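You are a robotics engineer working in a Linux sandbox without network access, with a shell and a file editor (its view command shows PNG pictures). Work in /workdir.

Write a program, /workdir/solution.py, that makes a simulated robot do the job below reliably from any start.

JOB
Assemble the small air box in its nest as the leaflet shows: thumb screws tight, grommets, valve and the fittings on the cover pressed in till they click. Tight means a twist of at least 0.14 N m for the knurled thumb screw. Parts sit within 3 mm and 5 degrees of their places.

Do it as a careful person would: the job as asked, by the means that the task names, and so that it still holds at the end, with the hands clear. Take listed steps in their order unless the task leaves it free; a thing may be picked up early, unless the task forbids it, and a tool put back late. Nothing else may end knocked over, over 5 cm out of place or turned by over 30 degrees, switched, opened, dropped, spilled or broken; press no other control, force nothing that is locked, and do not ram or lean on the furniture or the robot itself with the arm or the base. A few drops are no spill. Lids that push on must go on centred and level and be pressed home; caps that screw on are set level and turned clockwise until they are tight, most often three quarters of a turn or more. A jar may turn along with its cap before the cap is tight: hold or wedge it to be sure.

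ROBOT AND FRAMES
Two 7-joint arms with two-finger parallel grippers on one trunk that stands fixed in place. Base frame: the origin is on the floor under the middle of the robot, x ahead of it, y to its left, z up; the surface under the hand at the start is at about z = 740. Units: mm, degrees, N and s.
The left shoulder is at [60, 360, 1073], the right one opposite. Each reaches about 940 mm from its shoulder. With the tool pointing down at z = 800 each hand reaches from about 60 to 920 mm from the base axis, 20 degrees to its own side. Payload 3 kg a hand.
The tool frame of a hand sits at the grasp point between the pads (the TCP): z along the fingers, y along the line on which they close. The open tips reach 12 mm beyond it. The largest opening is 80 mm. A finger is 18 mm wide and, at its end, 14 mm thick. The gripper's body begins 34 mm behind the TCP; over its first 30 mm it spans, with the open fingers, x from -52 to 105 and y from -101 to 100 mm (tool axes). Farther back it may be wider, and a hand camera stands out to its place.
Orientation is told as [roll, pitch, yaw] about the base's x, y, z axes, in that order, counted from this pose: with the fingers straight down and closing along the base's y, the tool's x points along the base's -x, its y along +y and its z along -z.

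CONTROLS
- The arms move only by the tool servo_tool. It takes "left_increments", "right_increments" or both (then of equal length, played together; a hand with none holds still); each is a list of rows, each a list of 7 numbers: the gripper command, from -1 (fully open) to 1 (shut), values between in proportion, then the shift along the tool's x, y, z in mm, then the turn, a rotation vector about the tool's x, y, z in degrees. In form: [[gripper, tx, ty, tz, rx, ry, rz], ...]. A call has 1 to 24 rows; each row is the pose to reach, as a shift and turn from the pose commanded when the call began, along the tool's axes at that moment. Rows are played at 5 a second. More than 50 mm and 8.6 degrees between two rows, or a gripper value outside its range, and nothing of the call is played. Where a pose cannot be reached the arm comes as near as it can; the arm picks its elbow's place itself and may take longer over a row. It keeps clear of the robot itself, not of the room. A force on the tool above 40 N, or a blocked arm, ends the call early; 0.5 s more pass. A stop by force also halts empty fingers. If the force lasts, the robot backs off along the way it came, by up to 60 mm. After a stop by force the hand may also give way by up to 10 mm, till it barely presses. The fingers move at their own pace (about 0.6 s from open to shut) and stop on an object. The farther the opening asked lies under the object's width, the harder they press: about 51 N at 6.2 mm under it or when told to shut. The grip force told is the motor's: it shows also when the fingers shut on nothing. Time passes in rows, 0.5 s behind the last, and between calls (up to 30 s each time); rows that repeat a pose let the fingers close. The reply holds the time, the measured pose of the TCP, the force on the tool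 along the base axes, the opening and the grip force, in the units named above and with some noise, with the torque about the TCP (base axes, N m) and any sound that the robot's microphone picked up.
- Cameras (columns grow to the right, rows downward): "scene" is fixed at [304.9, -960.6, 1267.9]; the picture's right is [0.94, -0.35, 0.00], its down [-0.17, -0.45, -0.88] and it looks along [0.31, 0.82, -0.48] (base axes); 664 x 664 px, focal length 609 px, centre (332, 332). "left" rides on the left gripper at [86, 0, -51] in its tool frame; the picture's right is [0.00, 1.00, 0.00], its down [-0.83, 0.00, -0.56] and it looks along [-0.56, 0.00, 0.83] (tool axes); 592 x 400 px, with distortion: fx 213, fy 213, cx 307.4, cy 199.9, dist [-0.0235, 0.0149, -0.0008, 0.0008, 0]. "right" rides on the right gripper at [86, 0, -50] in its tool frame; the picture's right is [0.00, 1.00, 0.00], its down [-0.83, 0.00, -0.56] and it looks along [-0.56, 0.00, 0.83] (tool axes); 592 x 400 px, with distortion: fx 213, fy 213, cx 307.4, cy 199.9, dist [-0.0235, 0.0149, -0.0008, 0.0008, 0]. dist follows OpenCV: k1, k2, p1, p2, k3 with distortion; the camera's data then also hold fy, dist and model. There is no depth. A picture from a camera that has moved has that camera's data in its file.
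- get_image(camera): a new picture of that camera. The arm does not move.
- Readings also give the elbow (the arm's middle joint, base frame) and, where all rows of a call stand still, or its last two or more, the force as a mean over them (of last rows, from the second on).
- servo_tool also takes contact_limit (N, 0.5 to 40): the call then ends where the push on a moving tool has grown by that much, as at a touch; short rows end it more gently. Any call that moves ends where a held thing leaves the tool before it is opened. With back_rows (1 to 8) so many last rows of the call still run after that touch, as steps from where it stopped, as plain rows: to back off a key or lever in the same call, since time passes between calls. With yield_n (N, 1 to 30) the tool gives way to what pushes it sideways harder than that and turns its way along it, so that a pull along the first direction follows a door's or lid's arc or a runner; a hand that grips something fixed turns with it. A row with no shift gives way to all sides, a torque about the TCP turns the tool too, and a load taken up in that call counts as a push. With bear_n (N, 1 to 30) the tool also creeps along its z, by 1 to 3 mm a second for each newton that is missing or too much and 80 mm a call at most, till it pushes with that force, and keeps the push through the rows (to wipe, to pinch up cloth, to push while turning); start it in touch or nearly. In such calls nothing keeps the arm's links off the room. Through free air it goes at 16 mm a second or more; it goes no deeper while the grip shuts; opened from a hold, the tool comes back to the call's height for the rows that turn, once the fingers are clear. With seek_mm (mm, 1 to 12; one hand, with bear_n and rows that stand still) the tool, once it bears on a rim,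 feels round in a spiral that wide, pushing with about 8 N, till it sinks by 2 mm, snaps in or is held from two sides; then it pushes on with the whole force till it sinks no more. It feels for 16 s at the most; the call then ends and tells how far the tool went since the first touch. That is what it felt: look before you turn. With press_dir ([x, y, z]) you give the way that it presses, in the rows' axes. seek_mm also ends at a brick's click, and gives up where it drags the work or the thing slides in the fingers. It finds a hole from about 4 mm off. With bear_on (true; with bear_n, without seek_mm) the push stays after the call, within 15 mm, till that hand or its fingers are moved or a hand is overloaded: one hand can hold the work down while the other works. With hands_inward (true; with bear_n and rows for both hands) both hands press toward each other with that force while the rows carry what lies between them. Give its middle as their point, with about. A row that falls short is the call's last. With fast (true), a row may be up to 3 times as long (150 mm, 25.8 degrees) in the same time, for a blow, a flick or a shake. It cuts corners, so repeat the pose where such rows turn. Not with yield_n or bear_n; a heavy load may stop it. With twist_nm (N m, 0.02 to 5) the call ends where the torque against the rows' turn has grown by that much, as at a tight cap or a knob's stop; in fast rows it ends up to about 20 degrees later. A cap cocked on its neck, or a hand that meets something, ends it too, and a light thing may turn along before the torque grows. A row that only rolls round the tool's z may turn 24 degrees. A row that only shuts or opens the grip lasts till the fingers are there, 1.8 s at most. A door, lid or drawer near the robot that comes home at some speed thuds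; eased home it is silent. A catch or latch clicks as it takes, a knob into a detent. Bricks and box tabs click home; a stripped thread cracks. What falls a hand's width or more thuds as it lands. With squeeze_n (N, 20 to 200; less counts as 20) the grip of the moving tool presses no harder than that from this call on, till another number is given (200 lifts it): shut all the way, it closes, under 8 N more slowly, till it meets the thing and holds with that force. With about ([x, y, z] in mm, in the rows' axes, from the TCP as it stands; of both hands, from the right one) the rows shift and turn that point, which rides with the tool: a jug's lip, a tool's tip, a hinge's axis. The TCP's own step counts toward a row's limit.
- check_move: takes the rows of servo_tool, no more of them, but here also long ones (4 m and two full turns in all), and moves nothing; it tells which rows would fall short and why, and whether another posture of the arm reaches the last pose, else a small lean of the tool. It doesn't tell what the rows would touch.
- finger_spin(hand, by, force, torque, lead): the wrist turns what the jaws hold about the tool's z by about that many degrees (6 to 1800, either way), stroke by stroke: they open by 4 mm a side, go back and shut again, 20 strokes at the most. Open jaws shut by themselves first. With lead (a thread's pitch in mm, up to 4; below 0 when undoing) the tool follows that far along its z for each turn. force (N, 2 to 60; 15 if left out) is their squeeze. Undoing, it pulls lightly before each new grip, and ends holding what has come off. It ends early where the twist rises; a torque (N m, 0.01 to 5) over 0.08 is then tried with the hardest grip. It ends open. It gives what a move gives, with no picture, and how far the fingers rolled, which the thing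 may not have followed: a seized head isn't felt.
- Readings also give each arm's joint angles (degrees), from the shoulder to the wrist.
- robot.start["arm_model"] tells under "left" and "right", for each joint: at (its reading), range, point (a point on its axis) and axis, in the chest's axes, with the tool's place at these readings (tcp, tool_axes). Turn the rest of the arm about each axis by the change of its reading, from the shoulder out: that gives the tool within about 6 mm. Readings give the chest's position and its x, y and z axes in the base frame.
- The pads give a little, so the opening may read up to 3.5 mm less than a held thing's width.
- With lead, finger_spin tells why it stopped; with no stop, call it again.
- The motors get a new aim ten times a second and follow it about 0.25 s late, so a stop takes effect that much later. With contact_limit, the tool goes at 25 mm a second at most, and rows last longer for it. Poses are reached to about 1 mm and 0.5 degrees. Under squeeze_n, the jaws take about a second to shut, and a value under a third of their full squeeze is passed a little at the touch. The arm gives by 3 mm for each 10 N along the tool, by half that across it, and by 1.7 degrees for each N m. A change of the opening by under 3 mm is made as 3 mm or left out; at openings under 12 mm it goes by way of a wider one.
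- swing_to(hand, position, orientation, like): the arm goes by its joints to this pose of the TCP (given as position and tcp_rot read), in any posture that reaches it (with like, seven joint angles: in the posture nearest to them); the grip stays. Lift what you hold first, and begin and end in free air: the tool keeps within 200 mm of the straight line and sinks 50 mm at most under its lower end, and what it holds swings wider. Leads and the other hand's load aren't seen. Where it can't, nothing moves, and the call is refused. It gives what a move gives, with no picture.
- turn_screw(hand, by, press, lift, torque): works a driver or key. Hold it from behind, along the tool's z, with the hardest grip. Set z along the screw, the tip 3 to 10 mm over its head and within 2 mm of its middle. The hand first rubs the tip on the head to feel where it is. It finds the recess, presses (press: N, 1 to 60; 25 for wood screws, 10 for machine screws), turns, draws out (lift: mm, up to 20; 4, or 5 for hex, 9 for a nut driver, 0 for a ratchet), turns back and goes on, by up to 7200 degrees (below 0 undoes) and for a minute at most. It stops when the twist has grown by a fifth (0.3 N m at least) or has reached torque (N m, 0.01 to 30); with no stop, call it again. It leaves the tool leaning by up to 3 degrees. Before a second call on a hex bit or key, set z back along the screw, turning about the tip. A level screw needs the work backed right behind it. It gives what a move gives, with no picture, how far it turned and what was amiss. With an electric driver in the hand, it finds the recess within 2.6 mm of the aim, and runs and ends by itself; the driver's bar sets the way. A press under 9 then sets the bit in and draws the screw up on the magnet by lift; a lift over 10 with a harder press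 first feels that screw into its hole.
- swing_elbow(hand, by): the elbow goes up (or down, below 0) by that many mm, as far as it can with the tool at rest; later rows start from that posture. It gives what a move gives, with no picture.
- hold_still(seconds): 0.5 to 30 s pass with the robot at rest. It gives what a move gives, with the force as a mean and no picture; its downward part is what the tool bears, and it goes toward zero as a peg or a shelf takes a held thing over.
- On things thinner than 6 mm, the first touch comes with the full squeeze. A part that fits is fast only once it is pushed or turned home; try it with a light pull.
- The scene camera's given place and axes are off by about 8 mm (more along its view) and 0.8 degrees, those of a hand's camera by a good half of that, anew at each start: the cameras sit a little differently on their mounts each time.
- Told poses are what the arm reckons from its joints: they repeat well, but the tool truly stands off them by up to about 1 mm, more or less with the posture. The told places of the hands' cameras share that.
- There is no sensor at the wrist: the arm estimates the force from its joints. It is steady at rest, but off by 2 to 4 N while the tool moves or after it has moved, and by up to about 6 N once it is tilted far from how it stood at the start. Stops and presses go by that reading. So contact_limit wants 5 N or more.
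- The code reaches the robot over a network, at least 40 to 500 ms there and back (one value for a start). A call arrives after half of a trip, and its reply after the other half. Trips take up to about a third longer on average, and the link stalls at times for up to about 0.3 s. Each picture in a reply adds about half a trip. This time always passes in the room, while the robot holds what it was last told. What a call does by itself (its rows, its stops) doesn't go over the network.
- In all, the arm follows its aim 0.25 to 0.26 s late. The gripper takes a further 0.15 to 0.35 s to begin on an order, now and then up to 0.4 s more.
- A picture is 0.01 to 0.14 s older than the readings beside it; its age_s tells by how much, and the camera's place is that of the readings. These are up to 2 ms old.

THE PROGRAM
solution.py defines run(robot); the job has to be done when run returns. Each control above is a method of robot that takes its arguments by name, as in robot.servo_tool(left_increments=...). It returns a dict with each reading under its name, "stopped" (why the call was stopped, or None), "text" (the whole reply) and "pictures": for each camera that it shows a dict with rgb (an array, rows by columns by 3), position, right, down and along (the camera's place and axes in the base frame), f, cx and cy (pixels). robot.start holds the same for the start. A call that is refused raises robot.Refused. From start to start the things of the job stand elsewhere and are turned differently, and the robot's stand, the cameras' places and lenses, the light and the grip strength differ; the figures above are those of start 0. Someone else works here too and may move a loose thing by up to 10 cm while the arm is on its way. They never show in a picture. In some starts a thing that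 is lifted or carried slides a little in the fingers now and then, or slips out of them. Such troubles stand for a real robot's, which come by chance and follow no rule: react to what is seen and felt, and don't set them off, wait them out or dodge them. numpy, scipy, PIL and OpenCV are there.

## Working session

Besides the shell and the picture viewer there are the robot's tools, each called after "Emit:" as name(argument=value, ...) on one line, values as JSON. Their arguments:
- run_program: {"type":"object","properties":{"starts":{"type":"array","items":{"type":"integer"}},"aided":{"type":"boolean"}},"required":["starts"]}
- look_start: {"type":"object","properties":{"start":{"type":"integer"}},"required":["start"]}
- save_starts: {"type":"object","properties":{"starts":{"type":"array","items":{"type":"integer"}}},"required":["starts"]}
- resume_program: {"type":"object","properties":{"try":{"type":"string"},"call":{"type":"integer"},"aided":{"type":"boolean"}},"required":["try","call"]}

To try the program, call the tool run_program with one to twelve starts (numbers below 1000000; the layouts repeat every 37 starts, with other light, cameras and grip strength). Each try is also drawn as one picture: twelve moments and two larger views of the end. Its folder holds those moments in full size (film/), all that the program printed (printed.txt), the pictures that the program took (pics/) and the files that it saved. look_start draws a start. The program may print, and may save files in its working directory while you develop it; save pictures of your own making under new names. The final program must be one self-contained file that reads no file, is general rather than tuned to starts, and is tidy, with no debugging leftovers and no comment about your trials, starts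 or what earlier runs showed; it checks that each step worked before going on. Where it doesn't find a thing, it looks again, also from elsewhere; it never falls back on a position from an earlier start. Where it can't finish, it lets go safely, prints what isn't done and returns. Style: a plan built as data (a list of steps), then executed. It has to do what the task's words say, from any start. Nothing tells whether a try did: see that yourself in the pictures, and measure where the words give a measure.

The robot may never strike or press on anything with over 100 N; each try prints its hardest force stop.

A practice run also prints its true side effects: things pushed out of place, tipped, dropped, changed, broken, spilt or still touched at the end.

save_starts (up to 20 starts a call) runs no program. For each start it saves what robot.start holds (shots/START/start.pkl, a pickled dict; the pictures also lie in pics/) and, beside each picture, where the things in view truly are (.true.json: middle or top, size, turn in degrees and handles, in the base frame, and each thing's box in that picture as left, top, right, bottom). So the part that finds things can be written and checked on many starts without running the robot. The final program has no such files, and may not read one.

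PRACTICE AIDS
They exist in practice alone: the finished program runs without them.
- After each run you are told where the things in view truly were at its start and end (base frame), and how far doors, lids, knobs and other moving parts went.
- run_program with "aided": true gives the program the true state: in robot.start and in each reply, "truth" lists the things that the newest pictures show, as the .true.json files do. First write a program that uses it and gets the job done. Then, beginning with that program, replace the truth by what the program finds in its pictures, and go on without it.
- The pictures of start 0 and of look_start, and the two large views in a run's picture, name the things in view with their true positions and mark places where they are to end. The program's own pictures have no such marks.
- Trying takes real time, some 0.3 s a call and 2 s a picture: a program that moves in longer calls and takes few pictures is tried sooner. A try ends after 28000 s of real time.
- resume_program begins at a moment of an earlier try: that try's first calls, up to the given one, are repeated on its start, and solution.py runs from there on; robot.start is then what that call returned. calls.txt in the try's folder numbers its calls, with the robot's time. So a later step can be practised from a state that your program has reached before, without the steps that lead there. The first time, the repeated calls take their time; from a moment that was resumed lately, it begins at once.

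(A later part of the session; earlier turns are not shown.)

```bash
cd /workdir && cat src/10_geom.py src/20_shape.py src/25_parts.py src/28_hand.py
```

```text
import contextlib
import copy
import functools
import itertools
from collections import Counter
from dataclasses import dataclass
from types import SimpleNamespace

import cv2
import numpy as np
from scipy import ndimage, sparse
from scipy.spatial import KDTree
from scipy.spatial.transform import Rotation

cv2.setNumThreads(1)

# ------------------------------------------------------------------ geometry

X, Y, Z = np.eye(3)
DOWN = np.diag([-1.0, 1.0, -1.0])       # the tool's axes at roll = pitch = yaw = 0
TABLE = 740.0


def unit(v):
    return v / np.maximum(np.linalg.norm(v, axis=-1, keepdims=True), 1e-9)


def turn(axis, degrees):
    return Rotation.from_rotvec(np.multiply.outer(np.radians(degrees), axis)).as_matrix()


def rotvec(R):
    return Rotation.from_matrix(R).as_rotvec(degrees=True)


def angle(a, b):
    return np.degrees(np.arccos(np.clip(np.sum(unit(a) * unit(b), -1), -1, 1)))


def swing(a, b):
    """The least rotation that takes direction a to direction b."""
    axis = np.cross(a, b)
    if np.linalg.norm(axis) < 1e-6:
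        axis = np.cross(a, X if abs(a[0]) < 0.9 else Y)
    return turn(unit(axis), angle(a, b))


def frame(p=(0, 0, 0), R=np.eye(3)):
    T = np.zeros(np.broadcast_shapes(np.shape(p)[:-1], np.shape(R)[:-2]) + (4, 4))
    T[..., :3, :3], T[..., :3, 3], T[..., 3, 3] = R, p, 1
    return T


def flat(x, y, z, yaw=0.0):
    return frame((x, y, z), turn(Z, yaw))


def inverse(T):
    R = np.swapaxes(T[..., :3, :3], -1, -2)
    return frame(-(R @ T[..., :3, 3:])[..., 0], R)


def place(T, points):
    return np.asarray(points, float) @ T[:3, :3].T + T[:3, 3]


def shifted(T, by):
    return frame(T[..., :3, 3] + by, T[..., :3, :3])


def raised(T, by):
    return shifted(T, by * Z)


def twisted(T, R, about):
    """T turned by R about a point."""
    return frame(about + R @ (T[:3, 3] - about), R @ T[:3, :3])


def heading(T):
    return np.degrees(np.arctan2(T[1, 0], T[0, 0]))


def tilt(T):
    return angle(T[..., :3, 2], Z)


def gap(A, B):
    """Distance and angle between two frames."""
    return np.linalg.norm(A[:3, 3] - B[:3, 3]), np.linalg.norm(rotvec(A[:3, :3].T @ B[:3, :3]))


# -------------------------------------------------------------------- shapes

class Piece:
    """A convex body between two polygons. It hides and blocks if solid, and shows edges if drawn."""

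    def __init__(self, low, high, at=(0, 0), T=np.eye(4), solid=True, drawn=True, hole=False, colour=None):
        self.low, self.high = place(T, low + (*at, 0)), place(T, high + (*at, 0))
        self.solid, self.drawn, self.hole, self.colour = solid and not hole, drawn, hole, colour
        self.up = T[:3, 2]
        self.sides = unit(np.cross(np.roll(self.low, -1, 0) - self.low, self.high - self.low))
        self.normals = np.vstack([self.sides, self.up, -self.up])
        self.offsets = np.sum(self.normals * np.vstack([self.low, self.high[0], self.low[0]]), 1)

    def depth(self, points):
        return np.min(self.offsets - points @ self.normals.T, axis=1)

    def wire(self):
        """The corners, and points along the long edges."""
        edges = self.edges(30)
        return np.vstack([self.low, self.high, edges[edges[:, -1] > 20, :3]])

    def edges(self, step):
        """Rows of point, tangent, the two faces' normals and the length that each stands for."""
        up = np.broadcast_to(self.up, self.low.shape)
        sets = [(self.high, np.roll(self.high, -1, 0), up, up if self.hole else self.sides)]
        if not self.hole:
            sets += [(self.low, np.roll(self.low, -1, 0), -up, self.sides),
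                     (self.low, self.high, np.roll(self.sides, 1, 0), self.sides)]
        a, b, n1, n2 = map(np.vstack, zip(*sets))
        length = np.linalg.norm(b - a, axis=1)
        count = np.maximum(1, (length / step + 0.43).astype(int))
        i = np.repeat(np.arange(len(a)), count)
        t = np.concatenate([(np.arange(n) + 0.5) / n for n in count])[:, None]
        return np.c_[a[i] + (b - a)[i] * t, unit(b - a)[i], n1[i], n2[i], (length / count)[i]]

    def surface(self, step):
        """Rows of point and normal, spread over the faces."""
        def spread(a, b, count):
            return a + (b - a) * np.linspace(0, 1, count)[:, None, None]

        def count(a, b):
            return int(np.linalg.norm(a - b, axis=-1).max() / step) + 2

        rows = []
        for i, normal in enumerate(self.sides):
            a, b = np.array([self.low[i], self.high[i]]), np.array([self.low[i - len(self.low) + 1],
                                                                     self.high[i - len(self.low) + 1]])
            rims = spread(a, b, count(a, b))[:-1]
            rows.append((spread(rims[:, 0], rims[:, 1], count(*a)), normal))
        rims = np.vstack([wall[[0, -1]].transpose(1, 0, 2) for wall, _ in rows])
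        for rim, normal in ((rims[:, 0], -self.up), (rims[:, 1], self.up)):
            rows.append((spread(rim, rim.mean(0), count(rim, rim.mean(0))), normal))
        rows = np.vstack([np.c_[p.reshape(-1, 3), np.tile(n, (p.size // 3, 1))] for p, n in rows])
        cells = np.c_[np.round(rows[:, :3] / (0.8 * step)), np.round(rows[:, 3:] @ self.up)]
        return rows[np.sort(np.unique(cells, axis=0, return_index=True)[1])]


def rod(z0, z1, d0, d1=None, sides=24, **options):
    """A cylinder or cone, by its heights and diameters."""
    a = (np.arange(sides) + 0.5) * 2 * np.pi / sides
    ring = np.c_[np.cos(a), np.sin(a), 0 * a] / (1 + np.cos(np.pi / sides))
    return Piece(ring * d0 + z0 * Z, ring * (d1 or d0) + z1 * Z, **options)


def slab(z0, z1, lx, ly, corner=0.0, taper=0.0, **options):
    """A block, by its heights and sides; its corners may be round and its top smaller."""
    def outline(less, z):
        points = []
        for k, sign in enumerate(((1, 1), (-1, 1), (-1, -1), (1, -1))):
            for a in np.radians(90 * k + np.linspace(0, 90, 5 if corner else 1)):
                middle = np.multiply(sign, (lx / 2 - corner - less, ly / 2 - corner - less))
                points.append((middle[0] + corner * np.cos(a), middle[1] + corner * np.sin(a), z))
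        return np.array(points)
    return Piece(outline(0, z0), outline(taper, z1), **options)


def bore(z, d, deep=30, **options):
    return rod(z - deep, z, d, hole=True, **options)


def window(z, lx, ly, corner=0.0, deep=1, **options):
    return slab(z - deep, z, lx, ly, corner, hole=True, **options)


def lathe(*steps):
    """Rods stacked along z; each step is (height of its top, diameter[, top diameter])."""
    return [rod(z0, *step) for z0, step in zip([0] + [s[0] for s in steps], steps)]


ALONG_X = frame(R=turn(Y, 90))          # lays a piece's z along x; its "at" is then (-z, y)


class Shape:
    """A rigid thing: samples of its edges and its surface, and the planes that bound it."""

    def __init__(self, pieces, step=2.0):
        self.solids, self.holes = [p for p in pieces if p.solid], [p for p in pieces if p.hole]
        self.normals = np.vstack([p.normals for p in self.solids])
        self.offsets = np.concatenate([p.offsets for p in self.solids])
        self.firsts = np.cumsum([0] + [len(p.offsets) for p in self.solids[:-1]])
        drawn = [(p, p.edges(step)) for p in pieces if p.drawn]
        rows = np.vstack([e for _, e in drawn])
        holes = np.concatenate([[p.hole] * len(e) for p, e in drawn])
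        keep = self.depth(rows[:, :3] + 0.2 * unit(rows[:, 6:9] + rows[:, 9:12])) < 0
        for a, b in ((6, 9), (9, 6)):       # where pieces join flush there is no edge
            keep &= holes | (self.depth(rows[:, :3] + 0.4 * rows[:, a:a + 3] - 0.1 * rows[:, b:b + 3]) < 0) \
                | (np.sum(rows[:, 6:9] * rows[:, 9:12], 1) > 0.8)
        self.points, self.tangents, self.face1, self.face2, self.lengths = np.split(rows[keep], [3, 6, 9, 12], 1)
        self.lengths = self.lengths[:, 0]
        self.sharp = holes[keep] | (np.sum(self.face1 * self.face2, 1) < 0.8)
        faces = [(p, p.surface(max(step, 2.5))) for p in self.solids]
        rows = np.vstack([s for _, s in faces])
        outer = self.depth(rows[:, :3] + 0.3 * rows[:, 3:]) < 0
        self.skin, self.skin_normals = rows[outer, :3], rows[outer, 3:]
        self.skin_colours = np.array([p.colour or "" for p, s in faces for _ in s])[outer]
        self.middle = (self.skin.min(0) + self.skin.max(0)) / 2
        self.radius = np.linalg.norm(self.skin - self.middle, axis=1).max()

    def depth(self, points):
        """How far points lie inside the shape (below 0: outside)."""
        return np.max([p.depth(points) for p in self.solids], axis=0)

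    def blocks(self, points, deeper):
        """Which points lie that deep in the shape, and not in one of its holes."""
        inside = self.depth(points) > deeper
        for hole in self.holes:
            inside[inside] = hole.depth(points[inside]) < -deeper
        return inside

    def hides(self, points, eye, slack=0.3):
        """Which points the shape hides from the eye (both in the shape's frame)."""
        if not len(points):
            return np.zeros(0, bool)
        normals, room = self.normals.astype("f4"), (self.offsets - slack - self.normals @ eye).astype("f4")
        closing = (points - eye).astype("f4") @ normals.T
        t = room / np.where(np.abs(closing) < 1e-6, np.float32(1e-6), closing)
        enter = np.maximum.reduceat(np.where(closing <= -1e-6, t, np.float32(0)), self.firsts, axis=1)
        leave = np.minimum.reduceat(np.where(closing > -1e-6, t, np.float32(1)), self.firsts, axis=1)
        return np.any(enter < leave, axis=1)

    def outline(self, eye):
        """The edge samples that the eye sees, and which of them are on the silhouette."""
        sight = eye - self.points
        front1, front2 = np.sum(self.face1 * sight, 1) > 0, np.sum(self.face2 * sight, 1) > 0
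        i = np.flatnonzero((front1 != front2) | (self.sharp & front1))
        i = i[~self.hides(self.points[i], eye)]
        return i, (front1 != front2)[i]


# --------------------------------------------------------------------- parts
# A part's z points up once it is fitted, and its origin is the middle of its underside.

SIGNS = (1, -1)
LUGS = [(70 * a, 77.1 * b) for a in SIGNS for b in SIGNS]
EARS = [(-118, -34), (118, -34), (118, 34)]
VALVE_BOSS, BUNG_BOSS, ELBOW_BOSS, SENSOR_BOSS, TUBE = (-55.9, -22.1), (-47.3, 27.6), (-57.6, -23.3), (-12.1, -18.1), (46, 0)


def walls(z0, z1, lx, ly, thick):
    """Four unseen walls inside a rectangle."""
    return [slab(z0, z1, lx - 6, thick, at=(0, s * (ly - thick) / 2), drawn=False) for s in SIGNS] \
        + [slab(z0, z1, thick, ly - 6, at=(s * (lx - thick) / 2, 0), drawn=False) for s in SIGNS]


def housing():
    pieces = [slab(7.7, 9.5, 178, 118, drawn=False), slab(59, 62, 195.7, 135.7, 11.8, solid=False), window(62, 174.5, 114.5, 7),
              rod(9.5, 19.3, 19.3, at=VALVE_BOSS), bore(19.3, 10.9, at=VALVE_BOSS),
              rod(-121, -88, 34, T=ALONG_X, at=(-33, 24)),
              *walls(9.5, 59, 180, 120, 3), *walls(59, 62, 195.7, 135.7, 10.6)]
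    for at in LUGS:
        pieces += [rod(45, 62.2, 17.5, at=at, sides=16), bore(62.2, 4.4, at=at, sides=16)]
    for x, y in EARS:
        pieces += [rod(21, 24.8, 29.8, at=(x, y)), bore(24.8, 15.5, at=(x, y)),
                   slab(21, 24.8, 28, 25, at=(np.sign(x) * 104, y), drawn=False),
                   slab(24.8, 36, 13, 25, at=(np.sign(x) * 96.5, y), drawn=False)]
    for x, s in itertools.product((-74, -21.2, -14.8, 30, 74), SIGNS):
        pieces.append(slab(9.5, 33.3, 2.7, 7, at=(x, s * 53.8)))
    return pieces


def cover():
    pieces = [slab(0, 7, 195.6, 135.6, 11.7), slab(7, 22.7, 180, 120, 11, taper=5), rod(22.7, 57.6, 44, at=TUBE),
              bore(57.6, 41.2, at=TUBE), slab(22.7, 31.7, 18.3, 24.1, 2, at=SENSOR_BOSS),
              window(31.7, 9.4, 13.5, deep=14, at=SENSOR_BOSS)]
    for at in LUGS:
        pieces += [rod(0, 10, 17.2, at=at, sides=16), bore(10, 6.1, at=at, sides=16)]
    for at in (BUNG_BOSS, ELBOW_BOSS):
        pieces += [rod(22.7, 31.5, 19, 16, at=at, sides=16), bore(31.5, 11.6, at=at, sides=16)]
    return pieces


def grid():
    pieces = [slab(0, 8.6, 171.1, 111.1, 6.7, solid=False), window(8.6, 164.1, 104.1, 3), slab(0, 9, 164, 10.7),
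              *walls(0, 8.6, 171.1, 111.1, 3.5)]
    for s in SIGNS:
        pieces += [slab(0, 8, 2.5, 104, at=(s * 27.9, 0)), slab(0, 6, 1.8, 104, at=(s * 57.6, 0))]
        pieces += [slab(0, 6, 54, 1.8, at=(s * 55, t * 27.8)) for t in SIGNS]
    return pieces


def nest():
    """The nest and the two trays that are screwed down behind it, in the housing's frame."""
    pieces = [slab(0, 7.7, 282, 150.2, 7, colour="steel"),
              *(slab(7.7, 22, 10, 20, at=at, drawn=False) for at in ((-96, -5), (96, 0))),
              *(slab(7.7, 24, 30, 10, at=np.sign(at) * (62, 65.5), drawn=False) for at in LUGS),
              slab(0, 19.3, 289.7, 95.9, 6, at=(0, 165.3), colour="blue"), slab(0, 12.3, 249.8, 95.7, 6, at=(290, 165.2), colour="blue"),
              window(12.3, 114.3, 3.6, deep=12, at=(231.8, 137.1)), window(12.3, 9.6, 13.6, deep=12, at=(198.2, 183.1)),
              bore(12.3, 13, at=(254, 185), sides=16)]
    for y, row in ((142.3, (15, 15, 15, 8.7, 8.7, 8.7)), (188.3, (11, 6.1, 6.1, 6.1, 6.1, 12.9))):
        pieces += [bore(19.3, d, at=(48 * k - 120, y), sides=16) for k, d in enumerate(row)]
    return pieces


def leaflet():
    """The leaflet on its stand, with some of its printed lines."""
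    def strip(y0, y1, z):
        return np.array([(210, y1, z), (-210, y1, z), (-210, y0, z), (210, y0, z)])

    sheet = frame((0, 0, 5.3), turn(X, 60))
    return [Piece(strip(-2.5, 200, 0), strip(149, 153, 262.5), drawn=False), window(0, 420, 297, at=(0, 148.5), T=sheet),
            window(0, 402, 87, at=(0, 51.5), T=sheet), window(0, 160.8, 87, at=(-40.2, 51.5), T=sheet)]


def room():
    """The back wall and the two cartons at it, in the housing's frame."""
    return [slab(0, 500, 1500, 20, at=(0, 447)), slab(0, 119, 142, 180, T=flat(610.3, 321.5, 0, 93.7), colour="card"),
            slab(0, 85, 130, 200, T=flat(-601.2, 330.8, 0, 83), colour="card")]


SHAPES = {
    "housing": Shape(housing(), 3),
    "nest": Shape(nest(), 4),
    "leaflet": Shape(leaflet(), 10),
    "room": Shape(room(), 25),
    "cover": Shape(cover(), 3),
    "grid": Shape(grid(), 3),
    "filter": Shape([slab(0, 19.9, 167.2, 106.2, 4, colour="paper"), slab(19.9, 22.7, 185.8, 125.7, 7.8, solid=False),
                     window(22.7, 161.8, 103.8, 3), *walls(19.9, 22.7, 185.8, 125.7, 11.5),
                     slab(19.9, 24.4, 110, 50, drawn=False), slab(22.7, 36, 50.9, 10.5)], 3),
    "baffle": Shape([slab(0, 21.7, 2.5, 111.6), slab(14, 22, 11.8, 39.4)]
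                    + [window(1.25, 7.6, 10.7, at=(-8.2, 15.9 * k - 39.75), T=flat(0, 0, 0, side) @ ALONG_X)
                       for k in range(6) for side in (0, 180)]),
    "grommet": Shape(lathe((10.1, 13), (18, 21.6)) + [bore(18, 9.1)]),
    "bush": Shape(lathe((17.1, 7.2), (25, 13.4)) + [bore(25, 5.4)]),
    "valve": Shape(lathe((8, 9.2), (18, 15.5)) + [bore(18, 8.5)]),
    "screw": Shape(lathe((16.2, 4.9), (32.6, 11), (43, 21.3))),
    "bung": Shape(lathe((8, 10.5), (10, 19), (21, 15.7))),
    "straightener": Shape(lathe((13.5, 39.2), (26, 11.9))),
    "cap": Shape(lathe((1.5, 55.1), (12, 51.1), (26.2, 41.3))),
    "elbow": Shape(lathe((8, 10.8), (10, 18.7), (27.5, 15.7), (30.5, 15.7, 10.7))
                   + [rod(0, 25.8, 10.6, T=ALONG_X, at=(-21.9, 0))]),
    "sensor": Shape([slab(0, 11.1, 12.6, 8.6), slab(11.1, 24.1, 26, 18.1), slab(14.5, 23.1, 14.1, 14.1, at=(20, 0), colour="blue")]),
}

# ------------------------------------------------------- the hand and its room

CAMERA = np.array([86.2, 0, -50.4])     # in the tool frame
TIP = 12.0                              # how far the fingers reach beyond the TCP


def finger_boxes(opening):
    """The fingers as boxes (low corner, high corner) in the tool frame."""
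    return np.array([((-x, y0, z0), (x, y1, z1))
                     for x, inner, outer, z0, z1 in ((9, 0, 14, -6, TIP), (10, 4, 20, -16, -6), (10.5, 8, 27, -34, -16))
                     for y0, y1 in ((opening / 2 + inner, opening / 2 + outer), (-opening / 2 - outer, -opening / 2 - inner))])


def box_points(box, step):
    points = np.stack(np.meshgrid(*(np.linspace(a, b, int(np.ceil((b - a) / step)) + 1) for a, b in zip(*box))), -1)
    return points[np.any((points == box[0]) | (points == box[1]), -1)]


@functools.cache
def finger_points(opening):
    return np.vstack([box_points(box, 3.0 if box[1, 2] == TIP else 5.0) for box in finger_boxes(opening)])


BODY_BOXES = (      # the gripper's body, the camera and the wrist, each with a spacing for its points
    (((-16, -92, -41), (16, 92, -34)), 11), (((-21, -101, -100), (21, 101, -49)), 14),
    (((-52, -15, -68), (-30, 15, -44)), 12), (((70, -15, -58), (86, 15, -44)), 12), (((86, -15, -78), (99, 15, -53)), 12),
    (((32, -8, -100), (74, 8, -72)), 14), (((-44, -88, -165), (44, 88, -118)), 32), (((-52, -52, -270), (52, 52, -185)), 35))
BODY = np.vstack([box_points(box, step) for box, step in BODY_BOXES])


def fingertips(point, leans):
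    """Tool poses, turned every way, that put the shut fingertips on a point: flat, or with an edge where the hand leans."""
    R = (turn(Z, np.arange(0, 360, 15))[:, None] @ turn(Y, np.array(leans)) @ DOWN).reshape(-1, 3, 3)
    return frame(point - TIP * R[:, :, 2] + 9 * np.sign(R[:, 2:, 0].round(2)) * R[:, :, 0], R)


class Relief:
    """The height of the highest thing over each square millimetre of the bench."""

    def __init__(self, things=(), corner=(100, -900), heights=None):
        self.corner = np.array(corner)
        self.heights = np.full((1100, 1900), TABLE, "f4") if heights is None else heights
        self._grown = {0: self.heights}
        for thing in things:
            for piece in thing.shape.solids:
                self.add(piece, thing.pose)

    def near(self, point, things=(), reach=330):
        """The part of the relief around a point, with more things in it."""
        low = np.maximum(np.round(point[:2] - self.corner).astype(int) - reach, 0)
        return Relief(things, self.corner + low, self.heights[low[0]:, low[1]:][:2 * reach, :2 * reach].copy())

    def add(self, piece, pose):
        corners = place(pose, np.vstack([piece.low, piece.high]))[:, :2] - self.corner
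        (i0, j0), (i1, j1) = np.clip([corners.min(0), corners.max(0) + 2], 0, self.heights.shape).astype(int)
        normals = piece.normals @ pose[:3, :3].T
        x, y = np.ogrid[i0:i1, j0:j1]
        top, bottom = np.full((i1 - i0, j1 - j0), np.inf), -np.inf
        for (a, b, c), offset in zip(normals, piece.offsets + normals @ pose[:3, 3]):
            z = (offset - a * (x + self.corner[0]) - b * (y + self.corner[1])) / (c if abs(c) > 1e-6 else 1e-6)
            top, bottom = (np.minimum(top, z), bottom) if c >= -1e-6 else (top, np.maximum(bottom, z))
        self.heights[i0:i1, j0:j1] = np.maximum(self.heights[i0:i1, j0:j1], np.where(top >= bottom, top, TABLE))

    def grown(self, within):
        """The greatest heights within so many mm."""
        if within not in self._grown:
            self._grown[within] = cv2.dilate(self.heights, np.ones((2 * within + 1,) * 2, "u1"))
        return self._grown[within]

    def at(self, points, within=0):
        i, j = ((points[..., k] - self.corner[k] + 0.5).astype("i4").clip(0, self.heights.shape[k] - 1) for k in (0, 1))
        return self.grown(within)[i, j]

    def spare(self, poses, points, within):
        """For each pose, how far the points that ride on it stay above the relief."""
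        spare, points = np.zeros(len(poses)), np.c_[points, np.ones(len(points))].T.astype("f4")
        poses = shifted(poses, -np.r_[self.corner, 0]).astype("f4")
        for first in range(0, len(poses), 100):
            x, y, z = (poses[first:first + 100, k] @ points for k in range(3))
            below = cv2.remap(self.grown(within), y, x, cv2.INTER_NEAREST, borderMode=cv2.BORDER_REPLICATE)
            spare[first:first + 100] = np.min(z - below, 1)
        return spare

    def crowding(self, poses, points, grades):
        """For each pose, the price of the first grade (mm beside, mm below, price) that the points keep."""
        prices, i = np.full(len(poses), np.inf), np.arange(len(poses))
        i = i[self.spare(poses, points[::11], grades[-1][0]) > grades[-1][1]]
        for beside, below, price in reversed(grades):
            i = i[self.spare(poses[i], points, beside) > below]
            prices[i] = price
        return prices


BODY_GRADES = ((12, 6, 0), (8, 3.5, 0.4), (4, 1.5, 1.5))
FINGER_GRADES = ((4, 1.4, 0), (2, 0.9, 0.5), (1, 0.7, 1.5), (0, 0.3, 4))
```

```bash
cd /workdir && cat src/30_view.py src/40_arm.py
```

```text
# ------------------------------------------------------------------ pictures

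def sample(image, uv, how=cv2.INTER_LINEAR):
    """The image's values at pixel positions (0 outside it)."""
    at = np.asarray(uv, "f4").reshape(-1, 2)
    padded = np.pad(at, ((0, -len(at) % 256 or 256), (0, 0))).reshape(-1, 256, 2)
    values = cv2.remap(image, padded, None, how).reshape(-1, *image.shape[2:])
    return values[:len(at)].reshape(uv.shape[:-1] + image.shape[2:])


class Rig:
    """The corrections to an arm's told places: of its camera on the tool, and of the tool in the room."""

    def __init__(self):
        self.mount, self.offset = np.eye(4), np.zeros(3)


class View:
    """A picture from a hand's camera, with the told pose of the tool."""

    def __init__(self, picture, rig, tool, opening):
        self.rgb, self.rig, self.tool, self.opening = picture["rgb"], rig, tool, opening
        u, _, vt = np.linalg.svd(np.array([picture[k] for k in ("right", "down", "along")], float).T)
        self.camera = frame(CAMERA, tool[:3, :3].T @ u @ vt)
        self.f = np.array([picture["f"], picture.get("fy", picture["f"])], float)
        self.centre = np.array([picture["cx"], picture["cy"]], float)
        self.dist = np.array(picture.get("dist", [0] * 5), float)
        self._edges = self._free = self._colours = None

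    @property
    def pose(self):
        pose = self.tool @ self.camera @ self.rig.mount
        pose[:3, 3] += self.rig.offset
        return pose

    @property
    def eye(self):
        return self.pose[:3, 3]

    def from_tool(self, squash=1.0):
        """The same view in the frame of the camera's hand, whose jaws may squash things to a share of their width."""
        view = copy.copy(self)
        view.tool = frame(-self.rig.offset, np.diag([1, squash, 1]))
        return view

    def project(self, points):
        pose = self.pose
        q = (points - pose[:3, 3]) @ pose[:3, :3]
        z = np.maximum(q[..., 2], 1e-3)
        x, y = np.clip(q[..., 0] / z, -2.5, 2.5), np.clip(q[..., 1] / z, -2.5, 2.5)
        k1, k2, p1, p2, k3 = self.dist
        r2 = x * x + y * y
        radial = 1 + r2 * (k1 + r2 * (k2 + r2 * k3))
        return np.stack([x * radial + 2 * p1 * x * y + p2 * (r2 + 2 * x * x),
                         y * radial + p1 * (r2 + 2 * y * y) + 2 * p2 * x * y], -1) * self.f + self.centre

    @property
    def free(self):
        """Where the picture is not covered by the camera's own hand."""
        if self._free is None:
            covered = np.ones(self.rgb.shape[:2], "u1")
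            covered[1:352, 1:-1] = 0
            for box in finger_boxes(self.opening):
                corners = self.from_tool().project(np.array(list(itertools.product(*box.T))))
                cv2.fillConvexPoly(covered, cv2.convexHull(np.round(corners).astype("i4")), 1)
            self._free = 1 - cv2.dilate(covered, np.ones((5, 5), "u1"))
        return self._free

    def shows(self, points):
        return sample(self.free, self.project(points), cv2.INTER_NEAREST) > 0

    def edges(self, uv=None):
        """The relative contrast at pixels, as a vector at twice the gradient's angle."""
        if self._edges is None:
            image = cv2.GaussianBlur(self.rgb.astype("f4"), (0, 0), 0.6)
            gx, gy = (cv2.Scharr(image, -1, *d, scale=1 / 32) for d in ((1, 0), (0, 1)))
            doubled = np.dstack([(gx * gx - gy * gy).mean(2), (2 * gx * gy).mean(2)])
            level = cv2.blur(image.mean(2), (5, 5)) + 60
            doubled /= (np.sqrt(np.hypot(doubled[..., 0], doubled[..., 1]) + 1e-6) * level)[..., None]
            self._edges = (doubled * 1e4).astype("i2")
        return (self._edges if uv is None else sample(self._edges, uv)) * np.float32(1e-4)

    def colours(self, uv=None):
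        """The colours at pixels, relative to the bare table in the same light."""
        if self._colours is None:
            image = cv2.GaussianBlur(self.rgb.astype("f4"), (0, 0), 0.7)
            grey = image[:260:4, ::4].reshape(-1, 3)
            grey = grey[grey.min(1) >= min(0.72, np.percentile(grey.min(1) / (grey.max(1) + 1), 90)) * grey.max(1)]
            image /= np.median(grey[grey.sum(1) >= np.percentile(grey.sum(1), 60)], 0) + 1
            light = cv2.morphologyEx(cv2.blur(image.max(2), (5, 5)), cv2.MORPH_CLOSE, np.ones((51, 51), "u1"))
            self._colours = (160 * image / cv2.blur(light, (15, 15)).clip(0.65, 1.2)[..., None]).clip(0, 255).astype("u1")
        return (self._colours if uv is None else sample(self._colours, uv)) / np.float32(160)


FAINT = 0.02        # the relative contrast at which an edge counts half


@dataclass(eq=False)
class Thing:
    kind: str
    shape: Shape
    pose: np.ndarray
    score: float = 0.0

    @property
    def middle(self):
        return place(self.pose, self.shape.middle)

    @property
    def skin(self):
        return place(self.pose, self.shape.skin)

    def at(self, pose):
        return Thing(self.kind, self.shape, pose, self.score)

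    def hides(self, points, eye):
        back = inverse(self.pose)
        sight, middle = unit(points - eye), self.middle - eye
        near = np.flatnonzero((np.linalg.norm(np.cross(sight, middle), axis=1) < self.shape.radius)
                              & (np.linalg.norm(points - eye, axis=1) > np.linalg.norm(middle) - self.shape.radius))
        hidden = np.zeros(len(points), bool)
        hidden[near] = self.shape.hides(place(back, points[near]), place(back, eye))
        return hidden


def seen_edges(thing, view, others=()):
    """The thing's edge samples that a view should show, and the weight of each."""
    i, silhouette = thing.shape.outline(place(inverse(thing.pose), view.eye))
    points = place(thing.pose, thing.shape.points[i])
    keep = view.shows(points)
    for other in others:
        keep[keep] = ~other.hides(points[keep], view.eye)
    return i[keep], (thing.shape.lengths[i] * np.where(silhouette, 1.0, 0.6))[keep]


def edge_pixels(thing, view, i):
    """Edge samples as points, pixels, normals in the picture and pixels per mm along those normals."""
    points = place(thing.pose, thing.shape.points[i])
    uv = view.project(points)
    slopes = np.stack([view.project(points + 0.1 * axis) - uv for axis in (X, Y, Z)], -1) * 10
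    along = unit(np.einsum("nij,nj->ni", slopes, thing.shape.tangents[i] @ thing.pose[:3, :3].T))
    normals = np.c_[-along[:, 1], along[:, 0]]
    return points, uv, normals, np.einsum("ni,nij->nj", normals, slopes)


def doubled(normals):
    return np.stack([normals[..., 0] ** 2 - normals[..., 1] ** 2, 2 * normals[..., 0] * normals[..., 1]], -1)


def match_edges(thing, view, i, reach):
    """Looks for each edge sample across its line: its point, pixels per mm, offset in pixels and strength."""
    points, uv, normals, slopes = edge_pixels(thing, view, i)
    steps = np.arange(-np.ceil(reach) - 1, np.ceil(reach) + 2)
    contrast = np.sum(view.edges(uv[:, None] + normals[:, None] * steps[:, None])
                      * doubled(normals)[:, None], -1).clip(0)
    before, here, after = contrast[:, :-2], contrast[:, 1:-1], contrast[:, 2:]
    strength = np.where((here >= before) & (here > after), here ** 2 / (here ** 2 + FAINT ** 2), 0)
    offsets = steps[1:-1] + 0.5 * (after - before) / np.maximum(2 * here - before - after, 1e-6)
    best = np.argmax(strength * (0.3 + here) / (1 + (offsets / (0.6 * reach)) ** 2), axis=1)
    rows = np.arange(len(i))
    return points, slopes, offsets[rows, best].clip(-reach - 1, reach + 1), strength[rows, best]


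def robust_solve(J, offsets, weights, scale, prior, wish=0.0):
    """Least squares with outliers weighed down; prior is each unknown's stiffness toward its wish."""
    x = np.zeros(J.shape[1])
    for _ in range(3):
        w = weights / (1 + ((offsets - J @ x) / scale) ** 2) ** 2
        x = np.linalg.solve(J.T @ (J * w[:, None]) + np.diag(prior), J.T @ (w * offsets) + prior * wish)
    return x


def motion_rows(points, slopes, about):
    """Pixels per mm of shift and per degree of turn about a point."""
    return np.c_[slopes, np.radians(np.cross(points - about, slopes))]


def nudged(T, x, about):
    return shifted(twisted(T, turn(unit(x[3:]), np.linalg.norm(x[3:])), about), x[:3])


ANY_WAY = np.array([1, 1, 1, 0.1, 0.1, 0.1]) * 0.3      # stiffness against shifts and turns in a fit
LEVEL = np.array([0.3, 0.3, 0.3, 1e9, 1e9, 0.03])
RESTING = np.array([0.3, 0.3, 1e9, 1e9, 1e9, 0.03])
SLIDING = np.array([1, 1, 1e9, 1e9, 1e9, 1])
NEARLY = np.array([3, 3, 10, 1e9, 1e9, 3])
IN_JAWS = np.array([6, 3, 1.5, 1, 0.15, 1])             # in the tool frame


def fit(thing, views, others=(), reaches=(6, 4, 3, 2, 1.5), stiff=ANY_WAY, anchor=None):
    """The thing moved onto the edges in the views, and drawn toward the anchor's pose if there is one.
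    Its score is the share of its edges that are there."""
    thing = thing.at(thing.pose)
    others = [o for o in others if o is not thing]
    seen = looked_from = None
    for reach in reaches:
        if seen is None or gap(looked_from, thing.pose)[0] > 3 or gap(looked_from, thing.pose)[1] > 4:
            seen, looked_from = [(v, *seen_edges(thing, v, others)) for v in views], thing.pose
            seen = [s for s in seen if len(s[1]) > 5]
        if not seen:
            thing.score = 0.0
            return thing
        points, slopes, offsets, strength = map(np.concatenate,
                                                zip(*(match_edges(thing, v, i, reach) for v, i, _ in seen)))
        weights = np.concatenate([w for _, _, w in seen])
        J = motion_rows(points, slopes, thing.middle)
        wish = np.r_[anchor.middle - thing.middle, rotvec(anchor.pose[:3, :3] @ thing.pose[:3, :3].T)] if anchor else 0.0
        x = robust_solve(J, offsets, weights * strength, max(0.7 * reach, 1.0), stiff, wish)
        thing.pose = nudged(thing.pose, x, thing.middle)
    thing.score = np.sum(weights * strength * np.exp(-0.5 * ((offsets - J @ x) / 0.8) ** 2)) / (weights.sum() + 15)
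    return thing


def pad_edges():
    """Edges of the dark pads on the open fingers, in the tool frame."""
    lines = np.array([((9, 41.5, 9.4), (9, 47, 9.4)), ((9, 49.1, -4), (9, 49.1, 7)),
                      ((-9, 41.5, -5.2), (-9, 46.5, -5.2)), ((6, 48.2, -5.6), (-7, 48.2, -5.6))])
    a, b = np.concatenate([lines, lines * (1, -1, 1)]).transpose(1, 0, 2)
    points = a + (b - a) * np.linspace(0, 1, 5)[:, None, None]
    return Thing("pads", SimpleNamespace(points=points.reshape(-1, 3), tangents=np.tile(unit(b - a), (5, 1))), np.eye(4))


def calibrate(things, views, reaches=(18, 15, 12, 10, 8, 6, 5, 5, 4, 3, 2, 2, 1.5)):
    """Fits things that rest on the table as one, together with the rigs of the views, which also show the pads."""
    rigs, about, pads = list(dict.fromkeys(v.rig for v in views)), things[0].middle, pad_edges()
    prior = np.concatenate([RESTING] + [[15.0] * 3 + [300.0] * 3 + [150.0] * 3] * len(rigs))
    seen = [(t, v, *seen_edges(t, v, [o for o in things if o is not t])) for t in things for v in views]
    seen, on_pads = [s for s in seen if len(s[2]) > 20], []
    for rig in rigs:
        view = next(v for v in views if v.rig is rig).from_tool()
        view.rgb, view._edges = sum(v.rgb / np.float32(sum(w.rig is rig for w in views)) for v in views if v.rig is rig), None
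        on_pads.append((pads, view, np.arange(len(pads.shape.points)), 100))
    for reach in reaches:
        rows = []
        for thing, view, i, weights in seen + on_pads * (reach < 6):
            if thing is pads:
                view.tool = frame(-view.rig.offset)
            points, slopes, offsets, strength = match_edges(thing, view, i, reach)
            J, k = np.zeros((len(i), len(prior))), 6 + 9 * rigs.index(view.rig)
            J[:, k:k + 6] = -motion_rows(place(inverse(view.pose), points), slopes @ view.pose[:3, :3], 0)
            if thing is not pads:
                J[:, :6], J[:, k + 6:k + 9] = motion_rows(points, slopes, about), -slopes
            rows.append((J, offsets, weights * strength))
        wish = np.concatenate([np.zeros(6)] + [-np.r_[rig.mount[:3, 3], rotvec(rig.mount[:3, :3]), rig.offset] for rig in rigs])
        x = robust_solve(*map(np.concatenate, zip(*rows)), max(0.7 * reach, 1.0), prior, wish)
        for thing in things:
            thing.pose = nudged(thing.pose, x[:6], about)
        for rig, step in zip(rigs, x[6:].reshape(-1, 9)):
            rig.mount, rig.offset = rig.mount @ nudged(np.eye(4), step[:6], np.zeros(3)), rig.offset + step[6:]
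    for view in views:
        view._free = None

# ---------------------------------------------------------------------- arms

class Chain:
    """An arm with its elbow up. A posture is the forearm's bearing and dip and the three angles of the wrist."""

    def __init__(self, start, side):
        model = start["arm_model"][side]
        points, axes, tcp = (np.array(model[key]) for key in ("point", "axis", "tcp"))
        self.shoulder = start["chest position"] + points[1] @ start["chest axes"]
        self.upper, self.fore = np.linalg.norm(points[3] - points[[1, 4]], axis=1)
        self.crank = np.degrees(np.arcsin(np.linalg.norm(np.cross(unit(points[4] - points[3]), axes[4]))))
        self.length, self.offset = abs((tcp - points[5]) @ axes[6]), np.linalg.norm(np.cross(tcp - points[5], axes[6]))
        self.side, self.sense = np.sign(self.shoulder[1]), np.sign(axes[6] @ model["tool_axes"][2])
        self.rolls = np.sort(self.sense * np.array(model["range"][6]))

    def solve(self, poses):
        """The postures for tool poses, and about how many degrees each is from a limit (below 0: out of reach)."""
        along = poses[:, :3, 2]
        hub = poses[:, :3, 3] - self.length * along - self.shoulder
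        out = unit(hub * (1, 1, 0))
        for _ in range(10):
            wrist = hub - self.offset * out
            span, bearing = np.linalg.norm(wrist, axis=1), np.arctan2(wrist[:, 1], wrist[:, 0])
            corner = np.arccos(np.clip((span ** 2 + self.fore ** 2 - self.upper ** 2) / (2 * span * self.fore), -1, 1))
            dip = corner - np.arcsin(wrist[:, 2] / span) + np.radians(self.crank)
            forearm = np.c_[np.cos(dip) * np.cos(bearing), np.cos(dip) * np.sin(bearing), -np.sin(dip)]
            out = forearm + out * (self.offset * np.cos(dip) / np.hypot(wrist[:, 0], wrist[:, 1]))[:, None]
            out = unit(out - along * np.sum(out * along, 1, keepdims=True))
        bearing, dip, hinge = np.degrees(bearing), np.degrees(dip), np.cross(out, along)[:, None]
        before, after = (hinge @ turn(Z, bearing) @ turn(Y, 90 + dip))[:, 0], (hinge @ poses[:, :3, :3])[:, 0]
        twist, bend, roll = np.degrees([np.arctan2(-before[:, 0], before[:, 1]),
                                        np.arctan2(np.sum(forearm * out, 1), np.sum(forearm * along, 1)),
                                        np.arctan2(after[:, 0], after[:, 1])])
        roll = (roll - self.rolls.mean() + 180) % 360 + self.rolls.mean() - 180
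        room = np.min([roll - self.rolls[0] - 3, self.rolls[1] - 3 - roll, 130 - abs(twist), bend - abs(twist) / 9, 160 - bend,
                       (self.upper + self.fore - 2 - span) / 2, (span - 220) / 2,
                       (self.side * poses[:, 1, 3] + 300) / 4, (self.side * (hub + self.shoulder)[:, 1] + 190) / 4,
                       90 - 30 * np.linalg.norm(hub - self.offset * out - wrist, axis=1)], axis=0)
        return np.c_[bearing, dip, twist, bend, roll], room

    def leeway(self, poses):
        """The same measure for tool poses together with the way down to them."""
        (low, room), (high, above) = self.solve(poses), self.solve(raised(poses, 60))
        return np.minimum(np.minimum(room, above), 45 - abs(low - high).max(1) / 2)

    def can_follow(self, poses):
        """Whether the arm gets from the first pose through the others, without flipping its wrist."""
        postures, room = self.solve(np.array(poses))
        return room[1:].min() > min(room[0], 0) - 2 and abs(np.diff(postures, axis=0)).max() < 60

    def sweep(self, A, B, via=(), step=45):
        """Poses from A (left out) to B by way of some points, with the wrist's joints turning evenly."""
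        (a, b), corners = self.solve(np.array([A, B]))[0], np.array([A[:3, 3], *via, B[:3, 3]])
        marks = np.cumsum([0, *np.linalg.norm(np.diff(corners, axis=0), axis=1)])
        for count in itertools.count(int(marks[-1] / step) + 1):
            t = np.linspace(0, 1, count + 1)
            bearing, dip, twist, bend, roll = (a + (b - a) * t[:, None]).T
            R = turn(Z, bearing) @ turn(Y, 90 + dip) @ turn(Z, twist) @ turn(Y, bend) @ turn(Z, roll)
            if np.linalg.norm(rotvec(R[1:] @ np.swapaxes(R[:-1], 1, 2)), axis=1).max() < 8 and abs(b - a).max() < 10 * count:
                return list(frame(np.column_stack([np.interp(t * marks[-1], marks, c) for c in corners.T]), R)[1:])


def between(A, B, mm=45.0, degrees=8.0):
    """Poses from A (left out) to B along the straight way."""
    distance, turned = gap(A, B)
    t = np.linspace(0, 1, int(np.ceil(max(distance / mm, turned / degrees, 1))) + 1)[1:, None]
    way = Rotation.from_rotvec(rotvec(A[:3, :3].T @ B[:3, :3]) * t, degrees=True).as_matrix()
    return list(frame(A[:3, 3] + (B[:3, 3] - A[:3, 3]) * t, A[:3, :3] @ way))


class Setback(Exception):
    """Something did not go as planned."""


class Lost(Setback):
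    """A part is no longer in the hand."""


class DeadEnd(Setback):
    """Trying again would not help."""


CLICKS = {"snap", "click"}


class Arm:
    """An arm and its hand. What the hand holds is a thing whose pose is in the tool frame."""

    def __init__(self, robot, side, heard):
        self.robot, self.side, self.heard = robot, side, heard
        self.chain, self.rig = Chain(robot.start, side), Rig()
        self.held, self.width, self.gripped = None, 0.0, 0.0     # also how wide it is there, and the opening that held it
        self.home = frame((360, self.chain.side * 470, 1010), DOWN)
        self.read(robot.start)
        self.asked, self.first_joints = self.opening, self.joints

    @property
    def pose(self):
        return shifted(self.told, self.rig.offset)

    @property
    def parked(self):
        return gap(self.pose, self.home)[0] < 20

    @property
    def holding(self):
        return self.grip_force > 2 and self.opening > self.gripped - 3

    def read(self, reply):
        rpy = Rotation.from_euler("xyz", reply[self.side + "_tcp_rot"], degrees=True)
        self.told = frame(reply[self.side + "_position"], rpy.as_matrix() @ DOWN)
        self.opening, self.grip_force, self.torque, self.elbow, self.joints = (
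            reply[self.side + key] for key in ("_gripper_width", "_finger_force", "_ft_torque", "_elbow", "_joint angles"))
        self.trouble = reply.get("stopped") or next((key for key in reply if "out of reach" in key), "")
        self.heard |= {word for word in CLICKS | {"pop"} if word in str(reply.get("heard"))}
        self.reply = reply

    def rows(self, poses):
        steps = inverse(self.pose) @ np.array(poses)
        rows = np.c_[np.full(len(steps), 1 - self.asked / 40), steps[:, :3, 3], rotvec(steps[:, :3, :3])]
        return {self.side + "_increments": rows.tolist()}

    def play(self, poses, opening=None, **options):
        """Runs through the poses. False if the arm was stopped or fell short."""
        self.asked = self.asked if opening is None else float(np.clip(opening, 0, 80))
        for first in range(0, len(poses), 24):
            self.read(self.robot.servo_tool(**self.rows(poses[first:first + 24]), **options))
            if self.trouble:
                return False
        return True

    def follow(self, poses, opening=None):
        """Runs through poses in free air and comes to rest at the last. It goes on if the load has only slid."""
        for _ in range(3):
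            arrived = self.play(poses + poses[-1:], opening)
            if self.held and not self.holding:
                raise Lost(f"the {self.held.kind} has slipped from the hand")
            if arrived:
                return
            if "left the tool" not in self.trouble:
                break
            here = np.argmin([sum(gap(self.pose, pose)) for pose in poses])
            poses = between(self.pose, poses[here], 30) + poses[here + 1:]
        raise Setback(f"the {self.side} arm stopped: {self.trouble}")

    def move(self, pose, opening=None, speed=150.0):
        self.follow(between(self.pose, pose, speed / 5), opening)

    def settle(self, pose):
        """Goes to a pose close by and takes out what the move leaves over."""
        for _ in range(3):
            if gap(self.pose, pose)[0] > 0.3:
                self.move(pose)

    def feel(self, pose, speed=11.0):
        """Goes slowly to a pose below, or till the hand touches something. Tells by how much it stays too high."""
        self.play(between(self.pose, pose, speed / 5) + [pose], contact_limit=6)
        return self.pose[2, 3] - pose[2, 3]

    def bear(self, force, rows=6, **options):
        """Pushes straight down with a force. The arm gives twice as much along the tool as across."""
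        self.play([self.pose] * rows, bear_n=force, press_dir=unit(-self.pose[2, :3] * (1, 1, 2)).tolist(), **options)

    def spin(self, degrees):
        """Runs a screw in with the fingers. True if it has come to a stop."""
        self.read(self.robot.finger_spin(hand=self.side, by=degrees, force=15, torque=0.18, lead=0.8))
        self.asked = self.opening
        return "twist" in self.trouble

    def roll_to(self, reading):
        """Rolls the hand till its last joint is back at a reading."""
        rolls = np.linspace(0, self.chain.sense * (reading - self.joints[6]), int(abs(reading - self.joints[6]) / 16) + 2)
        self.follow([self.pose @ flat(0, 0, 0, roll) for roll in rolls[1:]])

    def raise_elbow(self):
        """The elbow strays sideways over many moves. This brings it back up, with the tool at rest."""
        aside = turn(Z, self.chain.solve(self.pose[None])[0][0, 0]) @ Y
        for _ in range(2):
            if abs((self.elbow - self.chain.shoulder) @ aside) > 45:
                self.read(self.robot.swing_elbow(hand=self.side, by=300))

    def unwind(self):
        """Rises as far as it can, and swings home into the kind of posture that it began with."""
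        for _ in range(int((self.home[2, 3] - self.pose[2, 3]) / 45)):
            self.play([raised(self.pose, 45)])
        self.read(self.robot.swing_to(hand=self.side, position=self.home[:3, 3].tolist(), orientation=[0, 0, 0],
                                      like=self.first_joints))

    def jaws(self, opening, **options):
        self.play([self.pose], opening, **options)

    def squash(self, width):
        """Closes the jaws on a soft part: enough to hold it, but not so far that it is squeezed out. True if that worked."""
        opening = 0.6 * width + 2.5
        for _ in range(3):
            calm = all([self.play([self.pose], opening, squeeze_n=30) for _ in range(2)]) and self.opening > 0.68 * width
            if calm and self.grip_force > 3.8:
                return self.opening < width + 2.5
            opening += -1.2 if calm else 1.2
            self.jaws(width + 5)
        return False

    def look(self):
        picture = self.robot.get_image(camera=self.side)["pictures"][self.side]
        return View(picture, self.rig, self.told, self.opening)
```

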